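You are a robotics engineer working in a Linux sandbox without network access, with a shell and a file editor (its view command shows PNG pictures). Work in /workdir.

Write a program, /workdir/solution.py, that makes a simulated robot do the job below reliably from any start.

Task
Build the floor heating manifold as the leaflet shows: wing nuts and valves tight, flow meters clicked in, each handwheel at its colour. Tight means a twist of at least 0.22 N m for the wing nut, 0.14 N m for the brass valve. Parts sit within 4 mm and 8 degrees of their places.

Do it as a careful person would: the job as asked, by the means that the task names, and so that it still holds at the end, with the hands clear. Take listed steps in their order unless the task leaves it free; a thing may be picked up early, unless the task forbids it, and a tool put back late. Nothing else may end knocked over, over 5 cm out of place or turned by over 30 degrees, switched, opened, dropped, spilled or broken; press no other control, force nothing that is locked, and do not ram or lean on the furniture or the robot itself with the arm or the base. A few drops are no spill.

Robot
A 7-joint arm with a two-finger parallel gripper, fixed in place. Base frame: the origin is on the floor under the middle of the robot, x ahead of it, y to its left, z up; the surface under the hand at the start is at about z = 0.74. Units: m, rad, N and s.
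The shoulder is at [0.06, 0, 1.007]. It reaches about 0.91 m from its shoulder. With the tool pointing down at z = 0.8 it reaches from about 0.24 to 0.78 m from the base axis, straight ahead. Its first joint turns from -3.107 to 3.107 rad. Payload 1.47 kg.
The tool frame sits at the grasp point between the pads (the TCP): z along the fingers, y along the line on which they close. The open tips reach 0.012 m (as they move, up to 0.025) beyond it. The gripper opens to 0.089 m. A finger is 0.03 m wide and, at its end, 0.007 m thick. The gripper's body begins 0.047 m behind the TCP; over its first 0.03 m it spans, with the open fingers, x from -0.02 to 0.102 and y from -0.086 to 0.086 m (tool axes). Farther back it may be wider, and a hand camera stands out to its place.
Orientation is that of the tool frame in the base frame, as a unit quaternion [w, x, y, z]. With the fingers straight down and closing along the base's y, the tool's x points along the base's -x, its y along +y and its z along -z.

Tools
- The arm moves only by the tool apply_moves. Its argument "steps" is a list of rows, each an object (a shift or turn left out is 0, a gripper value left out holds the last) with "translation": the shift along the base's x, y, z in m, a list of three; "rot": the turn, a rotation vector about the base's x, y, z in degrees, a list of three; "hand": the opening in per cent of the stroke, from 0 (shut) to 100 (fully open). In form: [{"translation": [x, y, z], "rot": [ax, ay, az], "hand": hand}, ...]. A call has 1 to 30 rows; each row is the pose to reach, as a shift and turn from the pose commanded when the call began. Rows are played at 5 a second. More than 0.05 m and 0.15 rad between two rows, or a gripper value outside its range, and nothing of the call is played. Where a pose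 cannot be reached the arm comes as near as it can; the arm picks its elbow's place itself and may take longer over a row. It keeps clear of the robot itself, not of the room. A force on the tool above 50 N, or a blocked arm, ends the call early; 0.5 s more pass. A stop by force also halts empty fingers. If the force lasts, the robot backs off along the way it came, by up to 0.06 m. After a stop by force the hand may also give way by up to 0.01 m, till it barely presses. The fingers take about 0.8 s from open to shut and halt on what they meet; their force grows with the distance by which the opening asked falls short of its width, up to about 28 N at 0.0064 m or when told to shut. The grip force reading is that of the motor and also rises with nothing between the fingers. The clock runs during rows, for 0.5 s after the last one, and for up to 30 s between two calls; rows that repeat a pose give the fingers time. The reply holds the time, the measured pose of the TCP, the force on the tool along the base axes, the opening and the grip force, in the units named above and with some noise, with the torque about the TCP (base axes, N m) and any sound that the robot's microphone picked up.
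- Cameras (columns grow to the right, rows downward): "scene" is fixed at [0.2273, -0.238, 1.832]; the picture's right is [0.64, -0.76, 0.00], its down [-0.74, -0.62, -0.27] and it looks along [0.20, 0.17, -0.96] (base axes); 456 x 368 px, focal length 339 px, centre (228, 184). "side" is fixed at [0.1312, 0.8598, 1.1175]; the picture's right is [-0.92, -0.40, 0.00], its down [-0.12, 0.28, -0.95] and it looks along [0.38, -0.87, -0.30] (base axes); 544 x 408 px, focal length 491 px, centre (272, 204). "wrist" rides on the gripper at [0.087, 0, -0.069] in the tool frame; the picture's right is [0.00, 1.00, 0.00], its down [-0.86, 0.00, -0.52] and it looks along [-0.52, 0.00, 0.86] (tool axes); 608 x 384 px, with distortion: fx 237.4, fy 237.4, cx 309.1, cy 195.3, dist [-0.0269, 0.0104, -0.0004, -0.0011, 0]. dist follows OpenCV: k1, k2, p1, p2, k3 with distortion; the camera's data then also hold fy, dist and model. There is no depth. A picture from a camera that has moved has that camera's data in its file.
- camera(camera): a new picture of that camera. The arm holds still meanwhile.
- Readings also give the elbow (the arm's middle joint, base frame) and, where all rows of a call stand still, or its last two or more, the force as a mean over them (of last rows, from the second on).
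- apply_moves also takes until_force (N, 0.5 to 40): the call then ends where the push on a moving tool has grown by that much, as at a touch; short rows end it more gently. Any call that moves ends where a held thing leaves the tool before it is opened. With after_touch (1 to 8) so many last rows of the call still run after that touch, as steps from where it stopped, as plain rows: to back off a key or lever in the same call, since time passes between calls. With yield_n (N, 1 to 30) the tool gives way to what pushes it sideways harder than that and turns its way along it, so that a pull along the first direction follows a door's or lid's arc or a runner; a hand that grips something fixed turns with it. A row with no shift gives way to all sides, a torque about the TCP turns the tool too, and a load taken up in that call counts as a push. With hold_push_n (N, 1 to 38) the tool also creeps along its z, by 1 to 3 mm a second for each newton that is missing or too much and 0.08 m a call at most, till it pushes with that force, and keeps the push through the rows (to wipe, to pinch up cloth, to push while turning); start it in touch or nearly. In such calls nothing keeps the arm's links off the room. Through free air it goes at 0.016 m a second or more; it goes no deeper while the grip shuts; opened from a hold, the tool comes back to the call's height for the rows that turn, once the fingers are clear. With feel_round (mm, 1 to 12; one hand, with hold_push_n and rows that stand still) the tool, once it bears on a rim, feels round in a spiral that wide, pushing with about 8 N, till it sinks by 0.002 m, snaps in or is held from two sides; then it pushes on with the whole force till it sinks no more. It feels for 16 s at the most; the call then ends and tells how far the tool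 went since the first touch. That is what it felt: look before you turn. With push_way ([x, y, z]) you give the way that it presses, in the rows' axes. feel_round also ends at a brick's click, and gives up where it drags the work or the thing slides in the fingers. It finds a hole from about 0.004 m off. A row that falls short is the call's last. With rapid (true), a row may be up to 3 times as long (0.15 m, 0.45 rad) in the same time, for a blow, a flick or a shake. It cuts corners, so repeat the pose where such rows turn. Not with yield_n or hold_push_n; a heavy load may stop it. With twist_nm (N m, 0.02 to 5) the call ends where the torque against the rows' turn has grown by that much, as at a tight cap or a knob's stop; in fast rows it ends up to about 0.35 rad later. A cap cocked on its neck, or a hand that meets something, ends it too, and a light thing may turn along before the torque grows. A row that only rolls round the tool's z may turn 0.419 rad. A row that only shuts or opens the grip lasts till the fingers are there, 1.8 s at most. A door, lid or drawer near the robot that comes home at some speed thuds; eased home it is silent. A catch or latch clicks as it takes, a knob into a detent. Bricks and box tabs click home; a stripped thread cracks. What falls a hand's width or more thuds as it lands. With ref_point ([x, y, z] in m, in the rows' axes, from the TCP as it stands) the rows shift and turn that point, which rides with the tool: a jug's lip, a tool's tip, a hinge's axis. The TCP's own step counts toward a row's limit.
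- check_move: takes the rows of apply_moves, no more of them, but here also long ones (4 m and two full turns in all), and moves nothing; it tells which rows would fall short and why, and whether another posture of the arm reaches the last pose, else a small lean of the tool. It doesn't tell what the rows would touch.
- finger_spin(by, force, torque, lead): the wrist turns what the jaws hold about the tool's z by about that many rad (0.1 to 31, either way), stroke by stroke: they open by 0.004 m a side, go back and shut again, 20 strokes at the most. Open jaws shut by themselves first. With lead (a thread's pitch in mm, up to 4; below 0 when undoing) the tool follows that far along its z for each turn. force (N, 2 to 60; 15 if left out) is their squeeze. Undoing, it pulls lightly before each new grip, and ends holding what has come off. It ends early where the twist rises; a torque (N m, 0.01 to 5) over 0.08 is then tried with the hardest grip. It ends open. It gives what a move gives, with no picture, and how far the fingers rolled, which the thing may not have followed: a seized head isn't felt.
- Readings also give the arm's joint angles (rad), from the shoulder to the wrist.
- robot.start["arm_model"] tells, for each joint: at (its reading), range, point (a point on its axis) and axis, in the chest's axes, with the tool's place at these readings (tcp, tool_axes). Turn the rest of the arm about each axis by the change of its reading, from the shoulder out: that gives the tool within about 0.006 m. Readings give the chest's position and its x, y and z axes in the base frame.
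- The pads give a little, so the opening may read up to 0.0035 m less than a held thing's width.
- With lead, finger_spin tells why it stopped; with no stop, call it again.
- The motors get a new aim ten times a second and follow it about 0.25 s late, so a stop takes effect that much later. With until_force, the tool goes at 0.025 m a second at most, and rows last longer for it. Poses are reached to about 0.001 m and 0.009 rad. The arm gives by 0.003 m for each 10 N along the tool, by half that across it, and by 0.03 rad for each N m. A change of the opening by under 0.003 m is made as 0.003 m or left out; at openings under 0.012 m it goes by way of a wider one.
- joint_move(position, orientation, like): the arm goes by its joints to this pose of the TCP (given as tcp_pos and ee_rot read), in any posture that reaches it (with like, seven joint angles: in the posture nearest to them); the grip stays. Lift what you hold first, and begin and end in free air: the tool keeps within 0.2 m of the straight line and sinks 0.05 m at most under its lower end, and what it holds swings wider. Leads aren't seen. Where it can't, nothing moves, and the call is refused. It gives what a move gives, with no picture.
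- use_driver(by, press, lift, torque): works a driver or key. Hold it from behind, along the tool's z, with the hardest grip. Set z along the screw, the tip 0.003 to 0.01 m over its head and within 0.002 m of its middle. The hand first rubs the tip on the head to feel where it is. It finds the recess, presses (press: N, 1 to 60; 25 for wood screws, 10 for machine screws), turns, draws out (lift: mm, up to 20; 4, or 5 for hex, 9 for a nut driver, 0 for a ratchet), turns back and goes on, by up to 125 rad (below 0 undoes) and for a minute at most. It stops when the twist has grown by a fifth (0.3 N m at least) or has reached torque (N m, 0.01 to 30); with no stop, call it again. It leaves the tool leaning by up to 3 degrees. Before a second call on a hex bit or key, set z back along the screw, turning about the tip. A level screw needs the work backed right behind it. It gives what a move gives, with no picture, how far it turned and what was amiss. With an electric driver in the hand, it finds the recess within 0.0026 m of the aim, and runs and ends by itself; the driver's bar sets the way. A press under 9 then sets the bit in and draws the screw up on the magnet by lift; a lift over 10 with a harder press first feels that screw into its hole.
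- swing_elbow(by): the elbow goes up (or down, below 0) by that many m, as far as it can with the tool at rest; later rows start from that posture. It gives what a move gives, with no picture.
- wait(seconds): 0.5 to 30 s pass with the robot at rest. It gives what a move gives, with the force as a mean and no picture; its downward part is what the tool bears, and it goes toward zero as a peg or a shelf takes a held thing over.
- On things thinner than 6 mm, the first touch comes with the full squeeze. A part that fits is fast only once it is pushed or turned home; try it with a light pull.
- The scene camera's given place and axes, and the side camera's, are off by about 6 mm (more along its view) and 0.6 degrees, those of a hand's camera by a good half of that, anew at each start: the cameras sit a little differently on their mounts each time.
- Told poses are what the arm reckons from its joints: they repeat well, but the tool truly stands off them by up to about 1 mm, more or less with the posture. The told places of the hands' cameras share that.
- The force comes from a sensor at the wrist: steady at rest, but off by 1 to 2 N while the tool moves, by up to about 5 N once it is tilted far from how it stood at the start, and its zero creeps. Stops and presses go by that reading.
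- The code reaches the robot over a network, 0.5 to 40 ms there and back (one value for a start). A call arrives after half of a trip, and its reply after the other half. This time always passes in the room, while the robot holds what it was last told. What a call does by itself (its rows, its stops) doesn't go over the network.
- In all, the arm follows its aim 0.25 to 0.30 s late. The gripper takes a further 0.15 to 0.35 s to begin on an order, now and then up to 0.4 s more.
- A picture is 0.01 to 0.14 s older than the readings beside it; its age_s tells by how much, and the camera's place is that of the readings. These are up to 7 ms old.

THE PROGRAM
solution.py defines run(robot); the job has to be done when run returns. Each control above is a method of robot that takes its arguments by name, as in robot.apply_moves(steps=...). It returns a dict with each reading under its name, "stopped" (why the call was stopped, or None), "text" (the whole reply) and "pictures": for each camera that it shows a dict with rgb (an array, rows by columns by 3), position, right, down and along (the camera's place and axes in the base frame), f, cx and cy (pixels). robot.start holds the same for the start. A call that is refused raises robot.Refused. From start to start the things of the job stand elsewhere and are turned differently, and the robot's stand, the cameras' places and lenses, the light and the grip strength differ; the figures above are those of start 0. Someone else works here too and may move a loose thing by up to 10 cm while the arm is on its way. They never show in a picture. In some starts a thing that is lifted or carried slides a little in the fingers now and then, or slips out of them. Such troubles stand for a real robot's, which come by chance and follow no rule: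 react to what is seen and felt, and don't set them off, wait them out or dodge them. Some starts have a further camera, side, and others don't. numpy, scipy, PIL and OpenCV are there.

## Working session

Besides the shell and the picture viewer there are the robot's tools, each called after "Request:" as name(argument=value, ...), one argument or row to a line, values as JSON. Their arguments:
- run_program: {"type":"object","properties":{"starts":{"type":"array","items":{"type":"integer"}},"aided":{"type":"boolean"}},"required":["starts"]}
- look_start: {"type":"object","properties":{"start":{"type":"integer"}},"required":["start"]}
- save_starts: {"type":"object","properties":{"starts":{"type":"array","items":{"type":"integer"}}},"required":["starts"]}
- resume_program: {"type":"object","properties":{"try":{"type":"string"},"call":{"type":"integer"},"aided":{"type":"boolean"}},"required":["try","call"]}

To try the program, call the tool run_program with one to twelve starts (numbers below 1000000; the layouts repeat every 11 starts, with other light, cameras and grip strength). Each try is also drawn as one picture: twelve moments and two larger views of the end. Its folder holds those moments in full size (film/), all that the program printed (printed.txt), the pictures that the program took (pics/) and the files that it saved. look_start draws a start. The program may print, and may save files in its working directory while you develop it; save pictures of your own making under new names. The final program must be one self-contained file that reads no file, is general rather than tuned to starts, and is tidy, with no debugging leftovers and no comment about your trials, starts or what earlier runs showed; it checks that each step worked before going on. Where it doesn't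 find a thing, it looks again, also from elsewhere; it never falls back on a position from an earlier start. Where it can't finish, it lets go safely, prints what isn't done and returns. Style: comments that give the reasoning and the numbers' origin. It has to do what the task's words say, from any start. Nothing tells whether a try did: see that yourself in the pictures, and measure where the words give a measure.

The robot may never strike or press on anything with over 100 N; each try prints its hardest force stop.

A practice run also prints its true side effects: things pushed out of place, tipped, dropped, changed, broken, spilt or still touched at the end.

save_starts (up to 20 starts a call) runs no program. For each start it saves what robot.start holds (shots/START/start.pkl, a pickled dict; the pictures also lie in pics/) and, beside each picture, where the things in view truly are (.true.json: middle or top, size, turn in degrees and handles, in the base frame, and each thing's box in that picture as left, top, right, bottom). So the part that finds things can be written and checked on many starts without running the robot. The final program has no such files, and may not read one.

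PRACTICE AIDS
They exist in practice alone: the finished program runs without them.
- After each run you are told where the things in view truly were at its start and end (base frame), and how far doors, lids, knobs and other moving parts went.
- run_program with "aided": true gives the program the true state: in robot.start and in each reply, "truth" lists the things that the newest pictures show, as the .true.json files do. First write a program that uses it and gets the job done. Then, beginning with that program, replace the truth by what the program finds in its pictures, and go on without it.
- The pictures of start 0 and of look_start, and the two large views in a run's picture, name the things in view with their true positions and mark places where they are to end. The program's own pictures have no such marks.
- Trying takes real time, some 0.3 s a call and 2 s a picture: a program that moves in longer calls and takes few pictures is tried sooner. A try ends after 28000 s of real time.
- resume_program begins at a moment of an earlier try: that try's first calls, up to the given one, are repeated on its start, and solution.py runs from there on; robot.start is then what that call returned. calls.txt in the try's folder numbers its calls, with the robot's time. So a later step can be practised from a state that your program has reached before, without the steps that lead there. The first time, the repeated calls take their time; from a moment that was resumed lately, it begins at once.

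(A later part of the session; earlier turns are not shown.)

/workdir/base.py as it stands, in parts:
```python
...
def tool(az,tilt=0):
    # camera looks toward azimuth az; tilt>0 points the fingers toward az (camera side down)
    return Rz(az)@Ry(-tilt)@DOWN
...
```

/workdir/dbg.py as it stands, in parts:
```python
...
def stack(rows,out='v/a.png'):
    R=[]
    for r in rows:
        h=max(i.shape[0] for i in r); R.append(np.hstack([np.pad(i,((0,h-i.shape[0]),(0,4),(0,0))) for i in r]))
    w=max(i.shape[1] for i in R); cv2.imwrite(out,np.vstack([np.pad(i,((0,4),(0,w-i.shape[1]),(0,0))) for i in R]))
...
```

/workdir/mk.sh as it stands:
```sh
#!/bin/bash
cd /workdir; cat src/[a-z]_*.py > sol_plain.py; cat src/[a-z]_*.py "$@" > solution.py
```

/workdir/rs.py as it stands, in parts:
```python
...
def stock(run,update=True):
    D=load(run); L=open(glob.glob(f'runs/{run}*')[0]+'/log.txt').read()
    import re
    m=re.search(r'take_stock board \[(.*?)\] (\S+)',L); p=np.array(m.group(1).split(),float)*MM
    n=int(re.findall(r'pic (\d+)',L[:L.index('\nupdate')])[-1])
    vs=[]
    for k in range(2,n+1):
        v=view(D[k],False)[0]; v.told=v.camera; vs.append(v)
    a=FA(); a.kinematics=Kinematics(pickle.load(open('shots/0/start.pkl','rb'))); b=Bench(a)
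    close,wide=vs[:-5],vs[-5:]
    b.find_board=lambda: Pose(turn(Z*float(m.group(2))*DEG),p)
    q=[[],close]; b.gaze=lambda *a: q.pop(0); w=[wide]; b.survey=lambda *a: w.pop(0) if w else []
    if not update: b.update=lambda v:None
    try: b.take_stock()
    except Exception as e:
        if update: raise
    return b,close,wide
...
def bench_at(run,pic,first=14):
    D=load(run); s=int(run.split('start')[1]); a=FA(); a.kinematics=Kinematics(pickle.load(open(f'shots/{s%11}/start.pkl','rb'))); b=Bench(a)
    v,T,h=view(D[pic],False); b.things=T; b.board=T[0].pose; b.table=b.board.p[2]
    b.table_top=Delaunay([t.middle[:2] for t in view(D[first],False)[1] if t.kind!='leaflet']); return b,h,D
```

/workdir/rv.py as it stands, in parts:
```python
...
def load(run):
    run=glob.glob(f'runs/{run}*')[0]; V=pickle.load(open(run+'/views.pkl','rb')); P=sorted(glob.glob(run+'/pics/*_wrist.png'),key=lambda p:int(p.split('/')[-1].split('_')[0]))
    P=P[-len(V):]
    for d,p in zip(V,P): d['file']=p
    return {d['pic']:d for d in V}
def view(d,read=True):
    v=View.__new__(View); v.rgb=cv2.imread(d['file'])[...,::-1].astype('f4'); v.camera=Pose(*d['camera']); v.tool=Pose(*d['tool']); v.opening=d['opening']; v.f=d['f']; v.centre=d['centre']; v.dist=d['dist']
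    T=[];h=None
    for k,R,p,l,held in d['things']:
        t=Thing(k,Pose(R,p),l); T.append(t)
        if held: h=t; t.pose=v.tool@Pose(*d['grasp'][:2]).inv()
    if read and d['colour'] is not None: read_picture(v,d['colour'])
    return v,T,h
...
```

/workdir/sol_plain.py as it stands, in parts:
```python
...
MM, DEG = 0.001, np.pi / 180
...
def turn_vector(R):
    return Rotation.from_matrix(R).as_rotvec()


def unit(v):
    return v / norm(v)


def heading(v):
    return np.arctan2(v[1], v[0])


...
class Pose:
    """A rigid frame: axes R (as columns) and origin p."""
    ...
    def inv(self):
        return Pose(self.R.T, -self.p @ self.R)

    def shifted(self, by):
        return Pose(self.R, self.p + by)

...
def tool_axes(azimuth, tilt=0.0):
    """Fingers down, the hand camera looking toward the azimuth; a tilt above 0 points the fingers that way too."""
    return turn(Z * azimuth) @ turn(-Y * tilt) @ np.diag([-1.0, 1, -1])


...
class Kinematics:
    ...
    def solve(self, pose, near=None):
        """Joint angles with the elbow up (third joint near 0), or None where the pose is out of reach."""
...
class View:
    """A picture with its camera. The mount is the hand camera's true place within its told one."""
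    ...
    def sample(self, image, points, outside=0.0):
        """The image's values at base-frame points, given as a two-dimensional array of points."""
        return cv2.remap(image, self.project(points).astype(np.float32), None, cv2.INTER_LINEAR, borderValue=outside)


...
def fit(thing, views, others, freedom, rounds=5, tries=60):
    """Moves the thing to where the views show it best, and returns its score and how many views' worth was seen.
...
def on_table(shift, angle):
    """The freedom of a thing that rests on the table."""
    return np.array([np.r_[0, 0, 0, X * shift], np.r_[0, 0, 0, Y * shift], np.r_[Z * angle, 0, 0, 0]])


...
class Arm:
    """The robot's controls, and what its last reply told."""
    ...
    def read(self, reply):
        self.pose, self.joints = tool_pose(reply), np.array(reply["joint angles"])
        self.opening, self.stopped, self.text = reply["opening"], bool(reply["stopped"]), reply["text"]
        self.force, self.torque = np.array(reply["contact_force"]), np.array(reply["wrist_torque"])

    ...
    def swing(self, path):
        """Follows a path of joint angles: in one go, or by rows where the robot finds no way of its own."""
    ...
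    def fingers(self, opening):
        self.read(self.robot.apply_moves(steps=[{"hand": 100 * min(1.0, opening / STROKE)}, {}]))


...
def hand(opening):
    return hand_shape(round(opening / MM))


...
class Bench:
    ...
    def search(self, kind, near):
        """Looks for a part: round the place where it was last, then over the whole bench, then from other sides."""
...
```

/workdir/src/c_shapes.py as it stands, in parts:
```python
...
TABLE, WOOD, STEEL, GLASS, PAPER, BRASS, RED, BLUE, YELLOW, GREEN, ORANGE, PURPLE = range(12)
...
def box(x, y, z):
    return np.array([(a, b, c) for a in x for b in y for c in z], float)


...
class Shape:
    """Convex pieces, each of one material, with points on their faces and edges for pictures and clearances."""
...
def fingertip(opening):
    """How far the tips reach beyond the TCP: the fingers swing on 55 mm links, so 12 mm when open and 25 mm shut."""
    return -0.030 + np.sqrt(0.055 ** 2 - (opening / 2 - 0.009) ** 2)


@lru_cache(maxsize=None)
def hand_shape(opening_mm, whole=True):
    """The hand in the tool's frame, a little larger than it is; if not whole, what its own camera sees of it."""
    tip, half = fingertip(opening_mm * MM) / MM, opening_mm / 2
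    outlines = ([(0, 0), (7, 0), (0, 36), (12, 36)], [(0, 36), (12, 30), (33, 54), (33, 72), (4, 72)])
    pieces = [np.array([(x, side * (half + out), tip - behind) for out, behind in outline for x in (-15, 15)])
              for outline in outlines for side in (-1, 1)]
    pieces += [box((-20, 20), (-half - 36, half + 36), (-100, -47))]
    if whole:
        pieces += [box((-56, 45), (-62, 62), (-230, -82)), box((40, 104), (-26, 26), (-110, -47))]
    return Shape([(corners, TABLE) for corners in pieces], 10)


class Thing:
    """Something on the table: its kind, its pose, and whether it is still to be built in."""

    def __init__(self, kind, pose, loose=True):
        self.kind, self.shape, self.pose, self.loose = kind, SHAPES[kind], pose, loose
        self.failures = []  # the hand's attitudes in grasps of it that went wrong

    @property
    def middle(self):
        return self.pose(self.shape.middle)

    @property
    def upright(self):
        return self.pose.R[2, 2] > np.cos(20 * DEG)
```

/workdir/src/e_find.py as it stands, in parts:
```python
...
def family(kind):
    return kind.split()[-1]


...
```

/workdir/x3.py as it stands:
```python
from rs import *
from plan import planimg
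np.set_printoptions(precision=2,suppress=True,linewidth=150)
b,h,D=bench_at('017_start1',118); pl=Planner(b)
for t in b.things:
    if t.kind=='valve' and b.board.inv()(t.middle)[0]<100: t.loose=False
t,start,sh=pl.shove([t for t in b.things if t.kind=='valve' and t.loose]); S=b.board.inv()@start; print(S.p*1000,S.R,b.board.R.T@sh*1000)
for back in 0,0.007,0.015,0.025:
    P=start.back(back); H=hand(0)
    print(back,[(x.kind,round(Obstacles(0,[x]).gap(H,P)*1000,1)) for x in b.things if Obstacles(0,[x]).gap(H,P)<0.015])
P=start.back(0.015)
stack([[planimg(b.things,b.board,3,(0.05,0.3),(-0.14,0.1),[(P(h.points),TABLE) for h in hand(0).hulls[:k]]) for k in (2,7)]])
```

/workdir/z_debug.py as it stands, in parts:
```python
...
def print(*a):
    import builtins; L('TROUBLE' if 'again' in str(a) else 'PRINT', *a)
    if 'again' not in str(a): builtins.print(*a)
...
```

View /workdir/v/a.png

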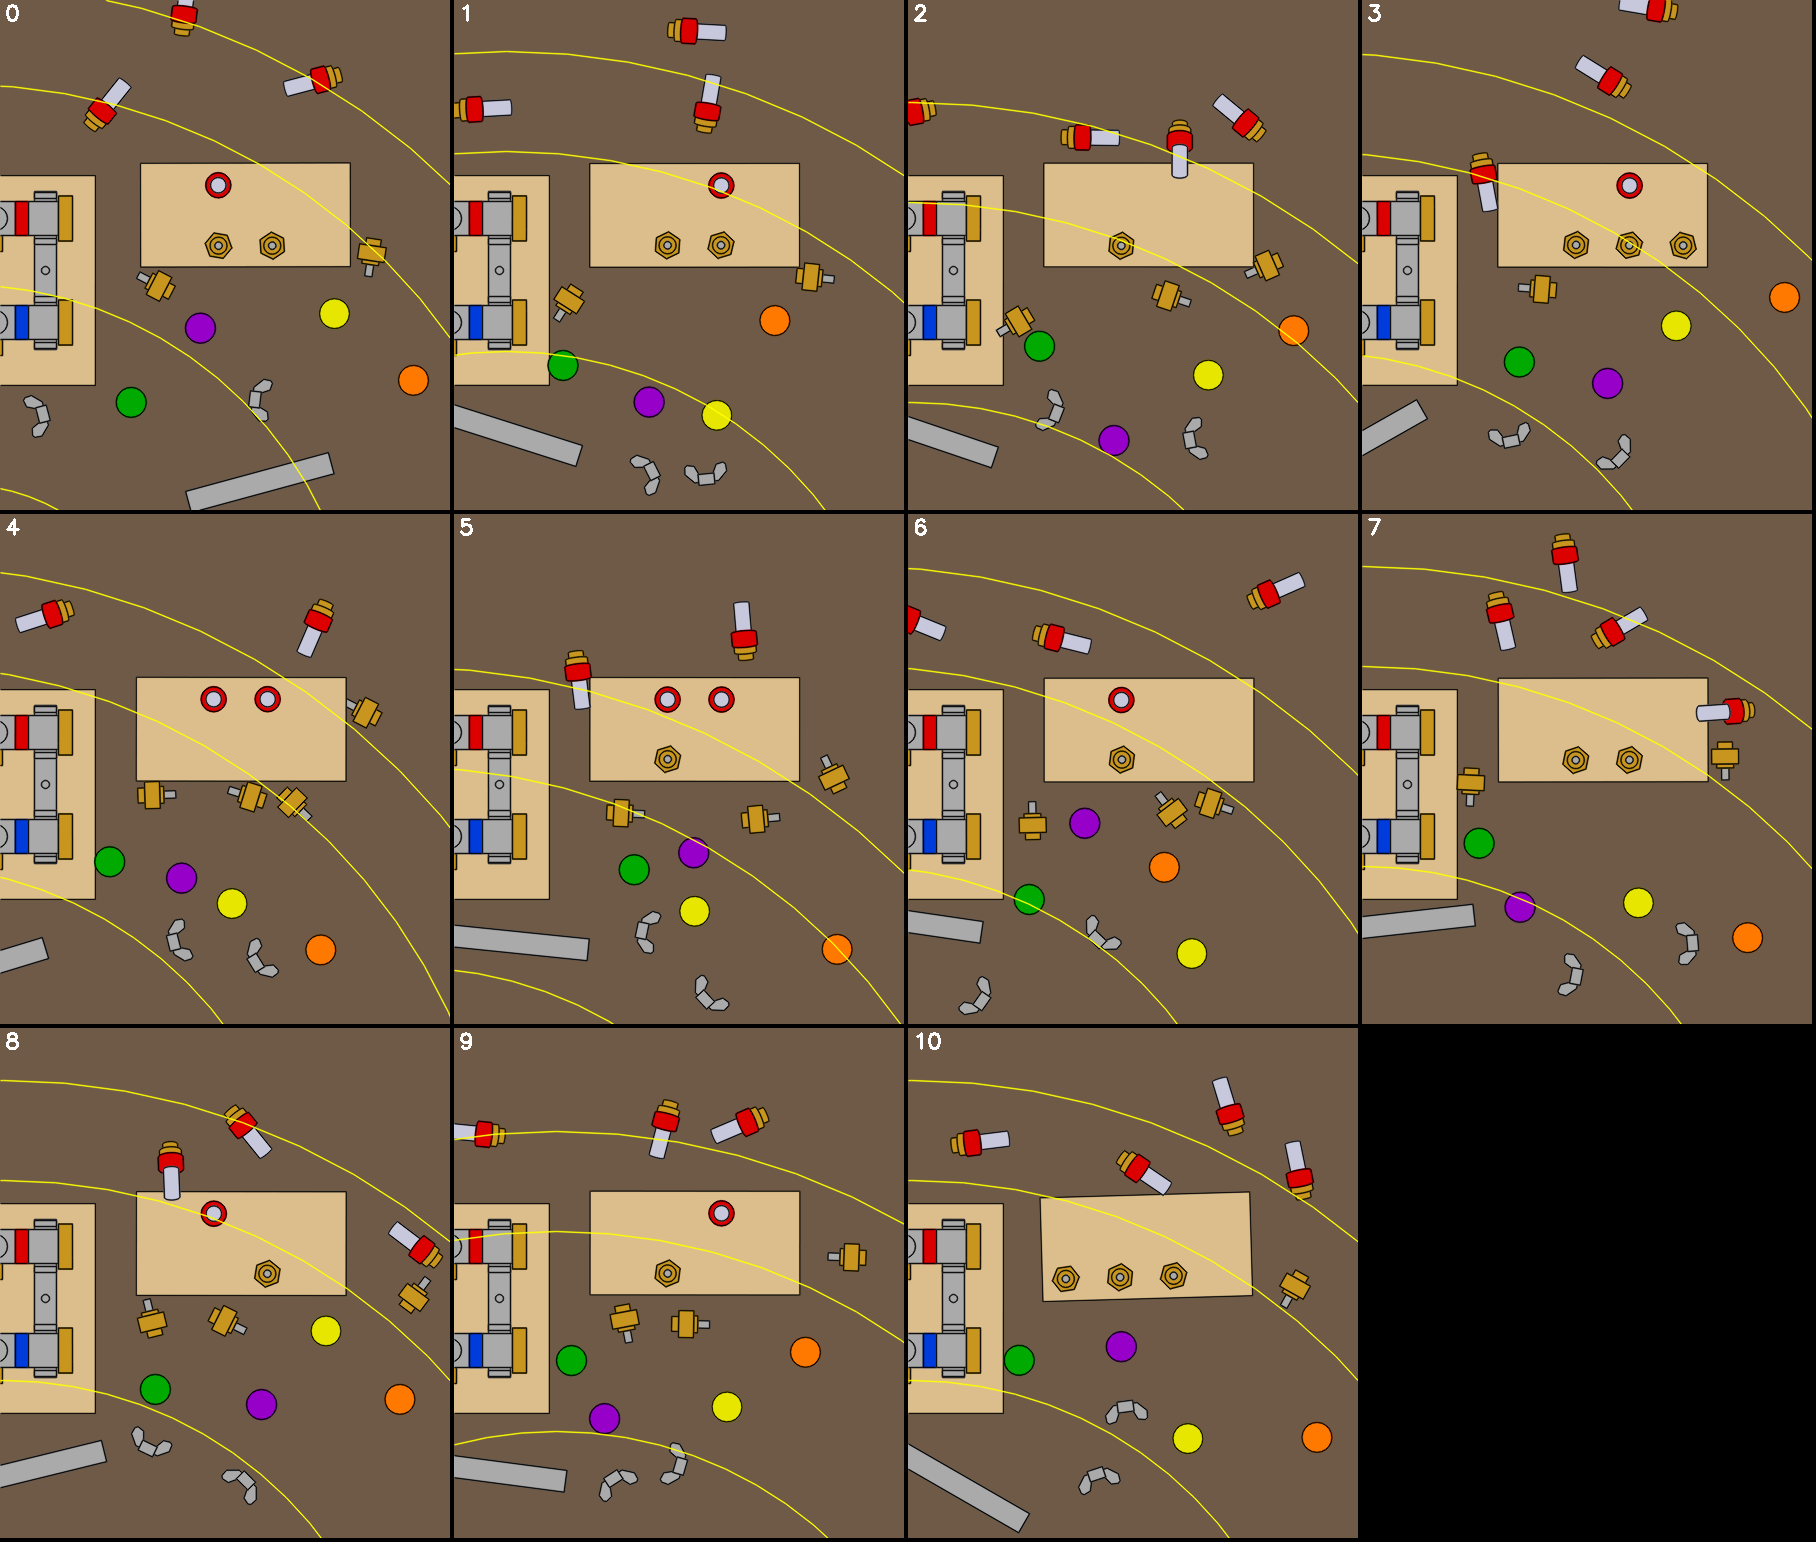

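```bash
cd /workdir && python3 - <<'E'
from rs import *
b,h,D=bench_at('017_start1',118); print([(t.kind,t.loose,(b.board.inv()(t.middle)*1000).round().tolist()) for t in b.things if t.kind in('valve','leaflet','board')]); print(max(D), [ (k,d['who'],d['n']) for k,d in D.items() if 835<d['n']<860])
E
```

```text
[('board', False, [0.0, -10.0, 41.0]), ('leaflet', False, [54.0, 374.0, 143.0]), ('valve', True, [26.0, -51.0, 89.0]), ('valve', False, [-25.0, -51.0, 89.0]), ('valve', True, [193.0, -33.0, 12.0]), ('valve', False, [-76.0, -52.0, 89.0])]
160 [(118, 'fasten', 840), (119, 'gaze', 850), (120, 'gaze', 852), (121, 'gaze', 854)]
```

```bash
cd /workdir && sed -i 's/\[0\]<100: t.loose/[0]<0.1: t.loose/' x3.py && python3 x3.py
```

```text
[174.92 -21.19  40.59] [[-0.7  -0.71  0.03]
 [-0.69  0.69  0.21]
 [-0.17  0.13 -0.98]] [ 31.84 -31.8    0.  ]
0 [('board', np.float64(1.6)), ('blue bar', np.float64(5.0)), ('strap', np.float64(3.0)), ('valve', np.float64(3.5)), ('nut', np.float64(5.1))]
0.007 [('board', np.float64(7.4)), ('blue bar', np.float64(5.0)), ('strap', np.float64(5.1)), ('valve', np.float64(5.6)), ('nut', np.float64(6.3))]
0.015 [('board', np.float64(13.4)), ('blue bar', np.float64(5.0)), ('strap', np.float64(7.3)), ('valve', np.float64(8.3)), ('nut', np.float64(8.0))]
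0.025 [('blue bar', np.float64(5.0)), ('strap', np.float64(10.7)), ('nut', np.float64(11.3))]
```

```bash
cd /workdir && cat > x6.py <<'E'

def run(robot):
    import pickle
    arm = Arm(robot); c = robot.start['pictures']['side']; eye, along = np.array(c['position']), np.array(c['along'])
    p = eye + along * 0.33 - Z * 0.06; out = []
    for az, ops in (0, (0, 0.025, 0.055, 0.089)), (90, (0.0, 0.04)), (180, (0.025,)):
        pose = Pose(tool_axes(heading(-along) + az * DEG), p); q = arm.kinematics.solve(pose)
        if q is None: print('no', az); continue
        arm.swing(np.linspace(arm.joints, q, 21))
        for o in ops:
            arm.fingers(o); pic = robot.camera(camera='side')['pictures']['side']; out.append((dict(pic), arm.pose.R, arm.pose.p, arm.opening))
    pickle.dump(out, open('hand.pkl', 'wb'))
E
./mk.sh x6.py
```

```text
(no output)
```

Request:
run_program(
  starts=[0],
)

```text
start 0: the program ran to its end; ended at 24 s after 17 calls; force stops 0; side effects: none; picture: runs/018_start0/film.png
truly, at the start (base frame, m): blue return bar middle [0.506, 0.29, 0.762], turned 3.0 degrees; red supply bar middle [0.475, 0.394, 0.762], turned -7.0 degrees; clamp strap middle [0.284, 0.1, 0.747], turned -15.0 degrees; clamp strap middle [0.265, -0.299, 0.747], turned -165.0 degrees; yellow handwheel middle [0.432, -0.374, 0.751], turned -159.0 degrees; green handwheel middle [0.344, -0.171, 0.751], turned -70.0 degrees; orange handwheel middle [0.364, -0.453, 0.751], turned -133.0 degrees; purple handwheel middle [0.418, -0.239, 0.751], turned 17.0 degrees; wing nut middle [0.331, -0.078, 0.748], turned -165.0 degrees; wing nut middle [0.347, -0.299, 0.748], turned -7.0 degrees; brass valve middle [0.462, -0.194, 0.751],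 turned 147.0 degrees; flow meter middle [0.641, -0.147, 0.752], turned -41.0 degrees; brass valve middle [0.5, -0.257, 0.768], turned -90.0 degrees; flow meter middle [0.56, -0.257, 0.777], turned -90.0 degrees; brass valve middle [0.5, -0.311, 0.768], turned -90.0 degrees; flow meter middle [0.74, -0.225, 0.752], turned -7.0 degrees
truly, at the end (base frame, m): blue return bar middle [0.506, 0.29, 0.762], turned 3.0 degrees; red supply bar middle [0.475, 0.394, 0.762], turned -7.0 degrees; clamp strap middle [0.284, 0.1, 0.747], turned -15.0 degrees; clamp strap middle [0.265, -0.299, 0.747], turned -165.0 degrees; yellow handwheel middle [0.432, -0.374, 0.751], turned -159.0 degrees; green handwheel middle [0.344, -0.171, 0.751], turned -70.0 degrees; orange handwheel middle [0.364, -0.453, 0.751], turned -133.0 degrees; purple handwheel middle [0.418, -0.239, 0.751], turned 17.0 degrees; wing nut middle [0.331, -0.078, 0.748], turned -165.0 degrees; wing nut middle [0.347, -0.299, 0.748], turned -7.0 degrees; brass valve middle [0.462, -0.194, 0.751], turned 147.0 degrees; flow meter middle [0.641, -0.147, 0.752], turned -41.0 degrees; brass valve middle [0.5, -0.257, 0.768], turned -90.0 degrees; flow meter middle [0.56, -0.257, 0.777], turned -90.0 degrees; brass valve middle [0.5, -0.311, 0.768], turned -90.0 degrees; flow meter middle [0.74, -0.225, 0.752], turned -7.0 degrees
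```

```bash
cd /workdir && cat > x7.py <<'E'
from rs import *
out=pickle.load(open('runs/018_start0/hand.pkl','rb')); ims=[]
OFF=np.array([float(a) for a in sys.argv[1:3]] or [0,0])*MM
for i,(pic,R,p,o) in enumerate(out):
    v=View(pic,Pose()); T=Pose(R,p); v.camera=v.camera.shifted(v.camera.R[:,:2]@OFF)
    ax=1 if abs(R[:,1]@v.camera.R[:,0])>0.7 else 0
    sc=2.6; u=np.arange(-90,110 if ax==0 else 90,1/sc); w=np.arange(-150,40,1/sc); U,W=np.meshgrid(u,w); P=np.zeros(U.shape+(3,)); P[...,ax]=U; P[...,2]=W
    im=v.sample(v.rgb,T(P*MM))[...,::-1]; im=np.ascontiguousarray(255*(im/255)**0.6).astype('u1')
    eye=T.inv()(v.camera.p)
    for h in hand(o).hulls:
        q=h.points; t=-eye[1-ax]/(q[:,1-ax]-eye[1-ax]); q=(eye+(q-eye)*t[:,None])*1000
        cv2.polylines(im,[cv2.convexHull((np.c_[q[:,ax]-u[0],q[:,2]-w[0]]*sc).astype('i4'))],True,(0,255,0),1)
    for a in range(-80,110,20):
        for b in range(-140,40,20): cv2.circle(im,(int((a-u[0])*sc),int((b-w[0])*sc)),1,(0,0,255) if a and b else (255,0,255),-1)
    ims.append(im)
stack([ims[:4],ims[4:]])
E
./mk.sh z_debug.py; python3 x7.py && echo ok
```

```text
ok
```

View /workdir/v/a.png

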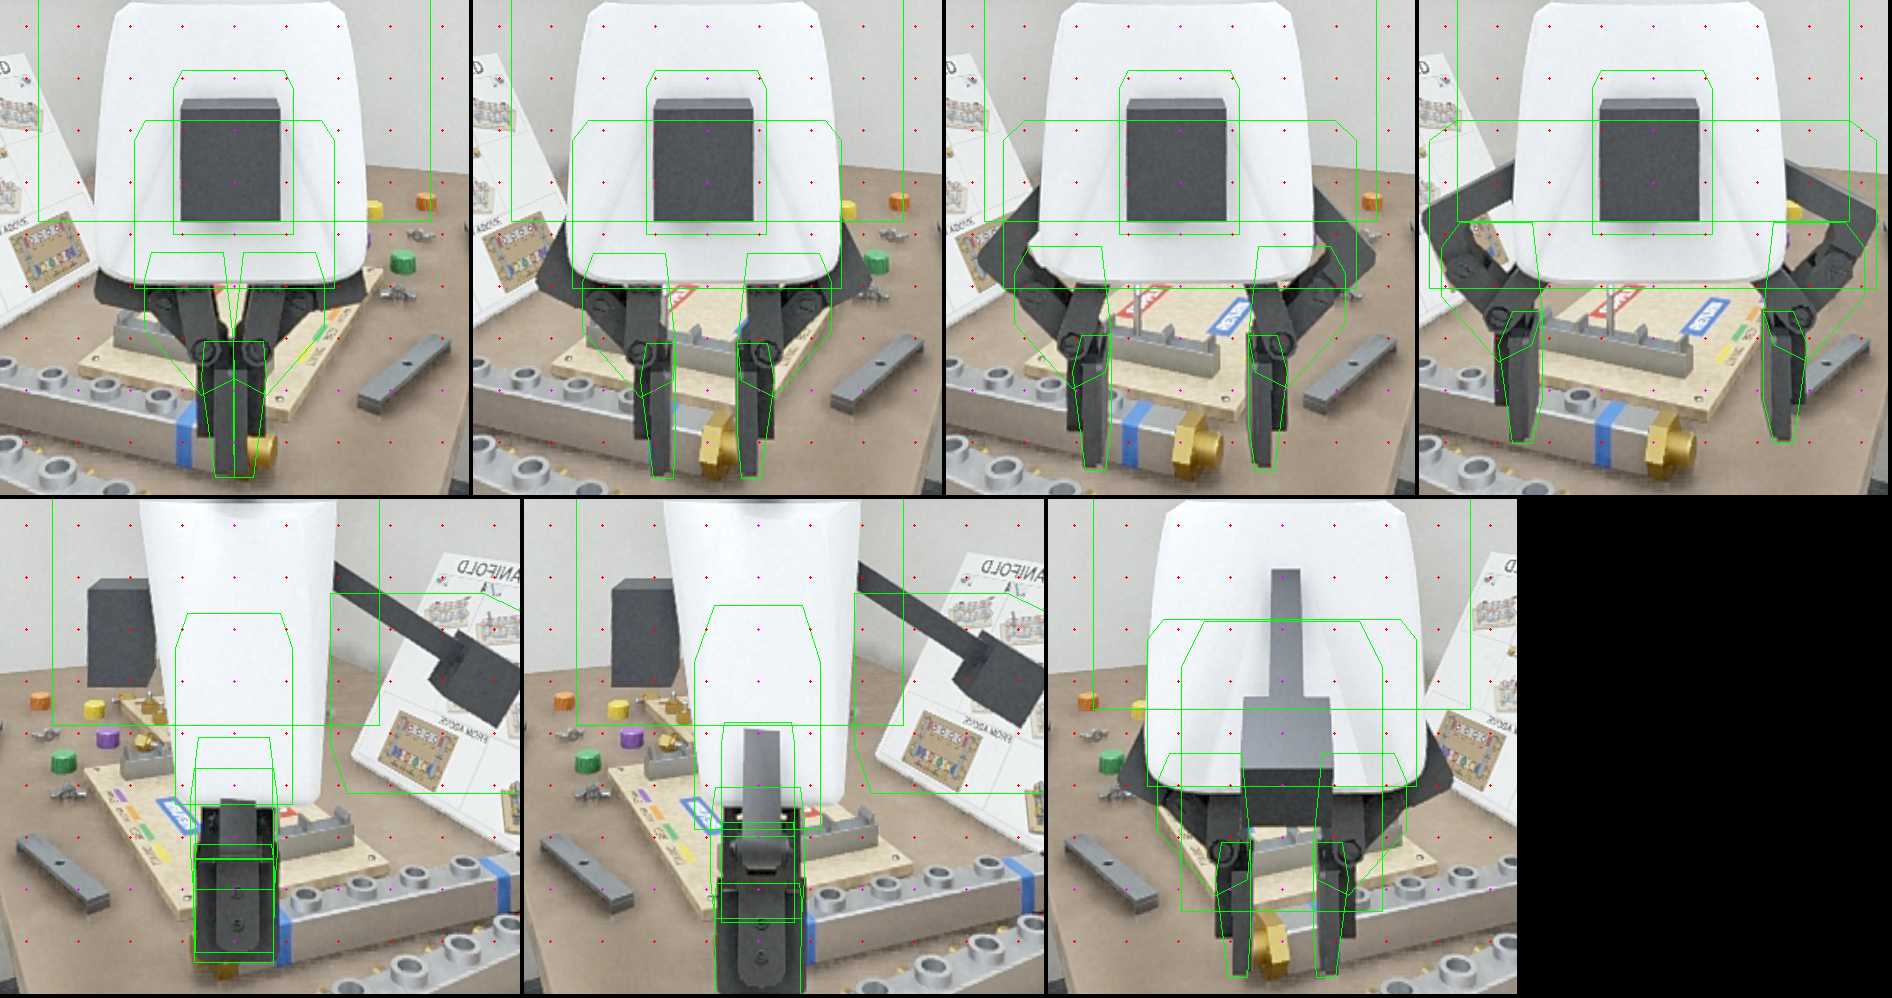

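```bash
cd /workdir && python3 - <<'E'
import re
s=open('src/c_shapes.py').read()
a=s.index('@lru_cache(maxsize=None)\ndef hand_shape'); b=s.index('class Thing:')
s=s[:a]+'''@lru_cache(maxsize=None)
def hand_shape(opening_mm, whole=True):
    """The hand in the tool's frame, a little larger than it is; if not whole, what its own camera sees of it."""
    tip, half = fingertip(opening_mm * MM) / MM, opening_mm / 2
    # Pad, its mount, inner and outer link: half their width, and their outline, out from the pad and back from the tip.
    finger = ((15, [(0, 0), (7, 0), (0, 44), (8, 44)]), (9.5, [(5, 14), (14, 14), (5, 40), (14, 40)]),
              (16, [(0, 36), (14, 34), (19, 43), (22, 70), (0, 70)]),
              (9, [(14, 37), (34, 52), (53 - half / 5, 57 + half / 3), (53 - half / 5, 66 + half / 3), (0, 104), (0, 60)]))
    pieces = [np.array([(x, side * (half + out), tip - behind) for out, behind in outline for x in (-width, width)])
              for width, outline in finger for side in (-1, 1)]
    pieces += [np.vstack([box((-21, 29), (-51, 51), [-46]), box((-39, 39), (-51, 51), [-150])])]
    if whole:
        camera = ((35, -148), (35, -133), (73, -80), (103, -59), (115, -86))
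        pieces += [box((-56, -20), (-19, 19), (-122, -81)), box((-50, 50), (-50, 50), (-230, -150)),
                   np.array([(x, y, z) for x, z in camera for y in (-17, 17)])]
    return Shape([(corners, TABLE) for corners in pieces], 10)


'''+s[b:]
open('src/c_shapes.py','w').write(s)
E
./mk.sh z_debug.py; python3 x7.py 1 0 && echo ok; export OMP_NUM_THREADS=1 OPENBLAS_NUM_THREADS=1; time python3 t12.py | sed 's/red b:[^;]*; blue :[^;]*; //; s/\(yello\|green\|orang\|purpl\|meter\|valve\|strap\|nut\):/\1/g' | cut -c1-420
```

```text
ok
0 11s strap 0.0; strap 0.5; nut 13.0 0.1; nut 24.2 13.1 0.1; meter 0.0; meter 11.9 0.0; meter 12.8 0.0; meter 22.2 11.8 0.0; valve 0.5; valve 0.5; valve 20.1 12.2 0.0; valve 22.2 12.2 0.0; yello 0.0; green 0.0; orang 0.0; purpl 0.0
1 31s strap 0.2; strap 0.2; nut 13.0 0.1; nut 13.2 0.1; meter 0.0; meter 11.8 0.0; meter 20.0 11.8 0.0; meter 22.1 11.8 0.0; valve 0.5; valve 0.5; valve 12.9 0.0; valve shove(-59,h13) 20.5 12.2 0.0; yello 0.0; green 11.1 0.0; orang 0.0; purpl 0.0
2 23s strap 0.1; strap 0.2; nut 13.1 0.1; nut 13.5 0.1; meter 11.0 0.0; meter 11.8 0.0; meter 17.6 0.0; meter 22.1 11.8 0.0; valve 0.5; valve 13.2 0.0; valve 21.9 12.2 0.0; valve shove(45,h13) 14.9 0.0; yello 0.0; green 0.1; orang 0.0; purpl 0.0
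3 28s strap 0.1; strap 0.2; nut 13.0 0.1; nut 13.1 0.1; meter 0.0; meter 22.1 11.8 0.0; meter shove(-119,h13) 22.4 11.8 0.0; meter shove(-104,h2) 23.5 11.7 0.0; valve 0.5; valve 0.5; valve 0.5; valve 20.3 12.2 0.0; yello 0.0; green 0.0; orang 0.0; purpl 0.0
5 24s strap 0.2; strap 11.1 0.2; nut 13.0 0.2; nut 15.3 0.2; meter 2.2; meter 10.9 0.0; meter 21.4 11.8 0.0; meter shove(120,h17) 12.0 0.0; valve 0.5; valve 12.3 0.1; valve 12.9 0.1; valve 20.9 12.2 0.1; yello 0.0; green 0.0; orang 0.0; purpl 0.0
4 51s strap 0.1; strap 0.2; nut 13.0 0.1; nut 13.2 0.1; meter 0.0; meter 0.0; meter 11.9 0.0; meter 12.3 0.0; valve 21.1 12.1 0.0; valve 23.4 12.2 0.0; valve shove(-74,h17) 12.2 0.0; valve shove(-104,h17) 12.2 0.0; yello 0.3; green 11.1 0.0; orang 0.0; purpl 0.0
6 16s strap 0.6; strap 12.3 0.2; nut 12.9 0.1; nut 13.1 0.1; meter 0.0; meter 11.9 0.0; meter 11.9 0.0; meter 21.3 11.8 0.0; valve 0.5; valve 15.2 0.0; valve 26.8 12.1 0.0; valve 14.4 0.0; yello 0.0; green 0.1; orang 0.0; purpl 0.0
7 14s strap 3.6; strap FAIL; nut 13.2 0.1; nut 13.5 0.1; meter 11.7 0.0; meter 12.0 0.0; meter 12.1 0.0; meter 20.1 11.8 0.0; valve 0.5; valve 0.5; valve 20.5 12.1 0.0; valve 21.7 12.1 0.0; yello 0.0; green 0.2; orang 0.0; purpl 0.0
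8 7s strap 0.2; strap 0.2; nut 12.9 0.1; nut 19.2 0.1; meter 0.0; meter 11.7 0.0; meter 11.8 0.0; meter 11.9 0.0; valve 0.5; valve 12.8 0.0; valve 13.8 0.0; valve 15.0 0.0; yello 0.0; green 0.0; orang 0.0; purpl 0.0
9 8s strap 0.1; strap 0.2; nut 13.3 0.2; nut 13.1 0.2; meter 0.0; meter 11.9 0.0; meter 12.7 0.0; meter 20.2 13.0 0.0; valve 0.5; valve 12.2 0.1; valve 12.6 0.1; valve 13.4 0.1; yello 0.0; green 0.2; orang 0.0; purpl 0.0
10 27s strap 0.1; strap 0.2; nut 13.2 0.1; nut 13.4 0.1; meter 11.8 0.0; meter 15.7 0.0; meter 20.2 11.8 0.0; meter 20.4 11.8 0.0; valve 0.5; valve 0.5; valve 0.5; valve 13.5 0.0; yello 0.0; green 11.1 0.0; orang 0.0; purpl 0.0
real	2m13.138s
user	3m51.609s
sys	0m0.286s
```

```bash
cd /workdir && cat > x4.py <<'E'
from rs import *
import re
np.set_printoptions(precision=1,suppress=True,linewidth=150)
res={}
for run in sys.argv[1:]:
    D=load(run); L=open(glob.glob(f'runs/{run}*')[0]+'/log.txt').read()
    for k,d in D.items():
        if not d['grasp']: continue
        v,T,h=view(d); kind=family(h.kind)
        m=re.search(r'pic %d .*\n\s+truth in tool \[(.*?)\] tilt (\d+) believed (\d+)'%k,L)
        P0=h.pose; m0=h.middle; x,y,z=v.tool.R.T; ray=unit(m0-v.camera.p); across=np.cross(y,ray)
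        s0=fit(h,[v],[],1e-6*on_table(MM,0.01),1,4)[0]
        fr=np.array([np.r_[0,0,0,across*2*MM],np.r_[0,0,0,ray*1.0*MM],np.r_[y*min(0.08,5*MM/h.shape.radius),0,0,0]])
        for size in 1,0.4: s2,seen2=fit(h,[v],[],size*fr,tries=90)
        res.setdefault(kind+(' up' if z@P0.R[:,2]<-0.95 else ''),[]).append('%d:%.1f/%.1f/%.0f(%s) %.2f>%.2f'%(k,across@(h.middle-m0)*1000,ray@(h.middle-m0)*1000,turn_vector(h.pose.R@P0.R.T)@y/DEG,m and int(m.group(2))-int(m.group(3)),s0,s2))
for k,v in res.items(): print(k,' | '.join(v).replace('(None)','').replace('(0)','').replace('0.','.'))
E
python3 x4.py 017_start0 017_start1
```

```text
bar up 14:-.1/.9/-1 .65>.72 | 15:-1.2/.5/1 .48>.66 | 18:.3/.9/-1 .66>.73 | 19:-1.3/1.2/-1 .47>.71 | 18:-.1/.4/-1 .56>.56 | 19:.8/-.9/2 .47>.47
strap up 22:-1.7/1.3/-8 .83>.95 | 23:-.7/-.3/-2 .98>1.00 | 26:1.1/2.3/-1 .83>.93 | 27:-1.5/1.1/1(1) 1.00>1.02 | 22:-1.6/-2.0/2 .87>1.00 | 23:.7/.5/1 .90>.94 | 26:-1.3/-1.9/2 .83>.97 | 27:-.9/.1/0 .92>.96
nut 30:-.4/.5/-3 .85>.89 | 31:.4/-.2/3 .66>.69 | 41:-.6/.9/2 .81>.83 | 42:.6/.4/4(1) .67>.80 | 44:.7/-1.3/-5 .52>.57 | 45:.4/-1.0/2 .46>.48 | 30:.1/-.3/-4 .88>.94 | 31:.3/-1.2/4 .62>.66 | 37:.1/-.2/-5 .92>.96 | 38:-.3/-1.0/4 .60>.65
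nut up 37:-.3/-.6/-0 .66>.67 | 38:-.6/.3/2 .47>.51 | 47:.3/-.0/0 .58>.59 | 48:-.1/-.5/1 .45>.45 | 33:-.2/-.0/1 .65>.66 | 34:.8/-.1/1 .69>.72 | 44:.1/-.5/0 .72>.74 | 45:1.3/-1.1/2 .70>.79
meter up 55:.2/-.2/2 .79>.80 | 56:.6/.7/-1 .77>.82 | 62:-.0/.5/-2 .96>1.00 | 63:-.1/.8/-2 .85>.91 | 69:-.2/.0/-2(1) .87>.93 | 70:-.2/1.0/-3 .73>.82 | 79:.1/.5/-1 .88>.93 | 80:-.4/.1/-2 .71>.81 | 52:-.0/.7/-2 .75>.80 | 53:.1/1.1/-2 .78>.84 | 59:.1/.7/-1 1.04>1.07 | 60:-.0/.7/-2 .90>.96 | 87:.2/.2/-1 .95>.97 | 88:-.4/.6/-2(1) .78>.84 | 97:.0/.8/-1 1.05>1.08 | 98:-.2/.6/-2 .84>.91
meter 59:1.8/1.6/11 .58>.72 | 60:-.3/1.0/11 .56>.84 | 66:-.0/1.2/-0 .64>.65 | 67:.5/.2/1 .71>.76 | 73:.2/-1.1/5 .74>.80 | 74:-.5/.8/4 .72>.79 | 76:-.3/.1/1 .79>.83 | 77:.3/.1/2 .78>.82 | 56:.5/.3/2(-1) .52>.53 | 57:-.5/1.4/1(1) .73>.81 | 63:-.0/-1.5/4(-1) .81>.87 | 64:.8/.3/1(2) .82>.94 | 66:1.0/1.3/8(-6) .59>.76 | 67:1.0/2.2/9(-1) .49>.82 | 72:.1/-.4/2 .85>.87 | 73:-.0/.1/0(1) .86>.86 | 78:1.9/.9/6 .63>.87 | 79:2.1/2.2/5 .58>.90 | 84:-.1/-1.4/2 .85>.93 | 85:-1.9/1.9/2 .68>.92 | 91:.3/.1/3 .66>.67 | 92:.4/-.1/3 .85>.90 | 94:.4/-1.0/3 .81>.94 | 95:-.3/1.3/2 .78>.83
valve up 87:-.4/1.2/-3 .69>.76 | 88:-.6/1.5/-3 .70>.78 | 89:.2/1.2/-8(6) .70>.84 | 92:-.9/.8/-3 .62>.73 | 93:-1.0/1.4/-1(1) .73>.84 | 94:.1/1.1/-8(6) .76>.85 | 95:.2/.7/-7(6) .76>.82 | 104:-.0/1.5/-0 .83>.86 | 105:-.5/1.5/0 .78>.83 | 117:-.0/1.5/-0 .83>.85 | 118:-.1/1.1/1 .81>.82 | 105:-1.0/.1/-5 .60>.65 | 106:.4/-.6/-5 .64>.71 | 109:-1.4/.6/-7 .59>.69 | 110:.5/-.3/-2 .72>.75 | 116:-.3/1.3/-1 .83>.89 | 117:.2/.4/-2 .91>.95
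valve 98:-.7/-.8/-2 .79>.91 | 99:.6/1.5/-1 .76>.95 | 101:-.5/.5/1 .58>.62 | 102:.2/.5/2 .77>.80 | 111:-.2/.9/-1 .80>.84 | 112:.1/1.0/1 .86>.88 | 114:.1/-.3/-4 .64>.68 | 115:.1/.6/3 .84>.89 | 113:-.4/.0/1 .48>.49 | 114:-.4/.2/2 .74>.77
wheel up 121:-.1/3.3/-4 .40>.55 | 122:.8/3.6/-3 .51>.71 | 125:.3/1.1/-0 .79>.85 | 126:.2/4.2/-2 .71>.94
bar 14:.6/.6/0 .66>.68 | 15:2.1/1.6/2 .52>.62
```

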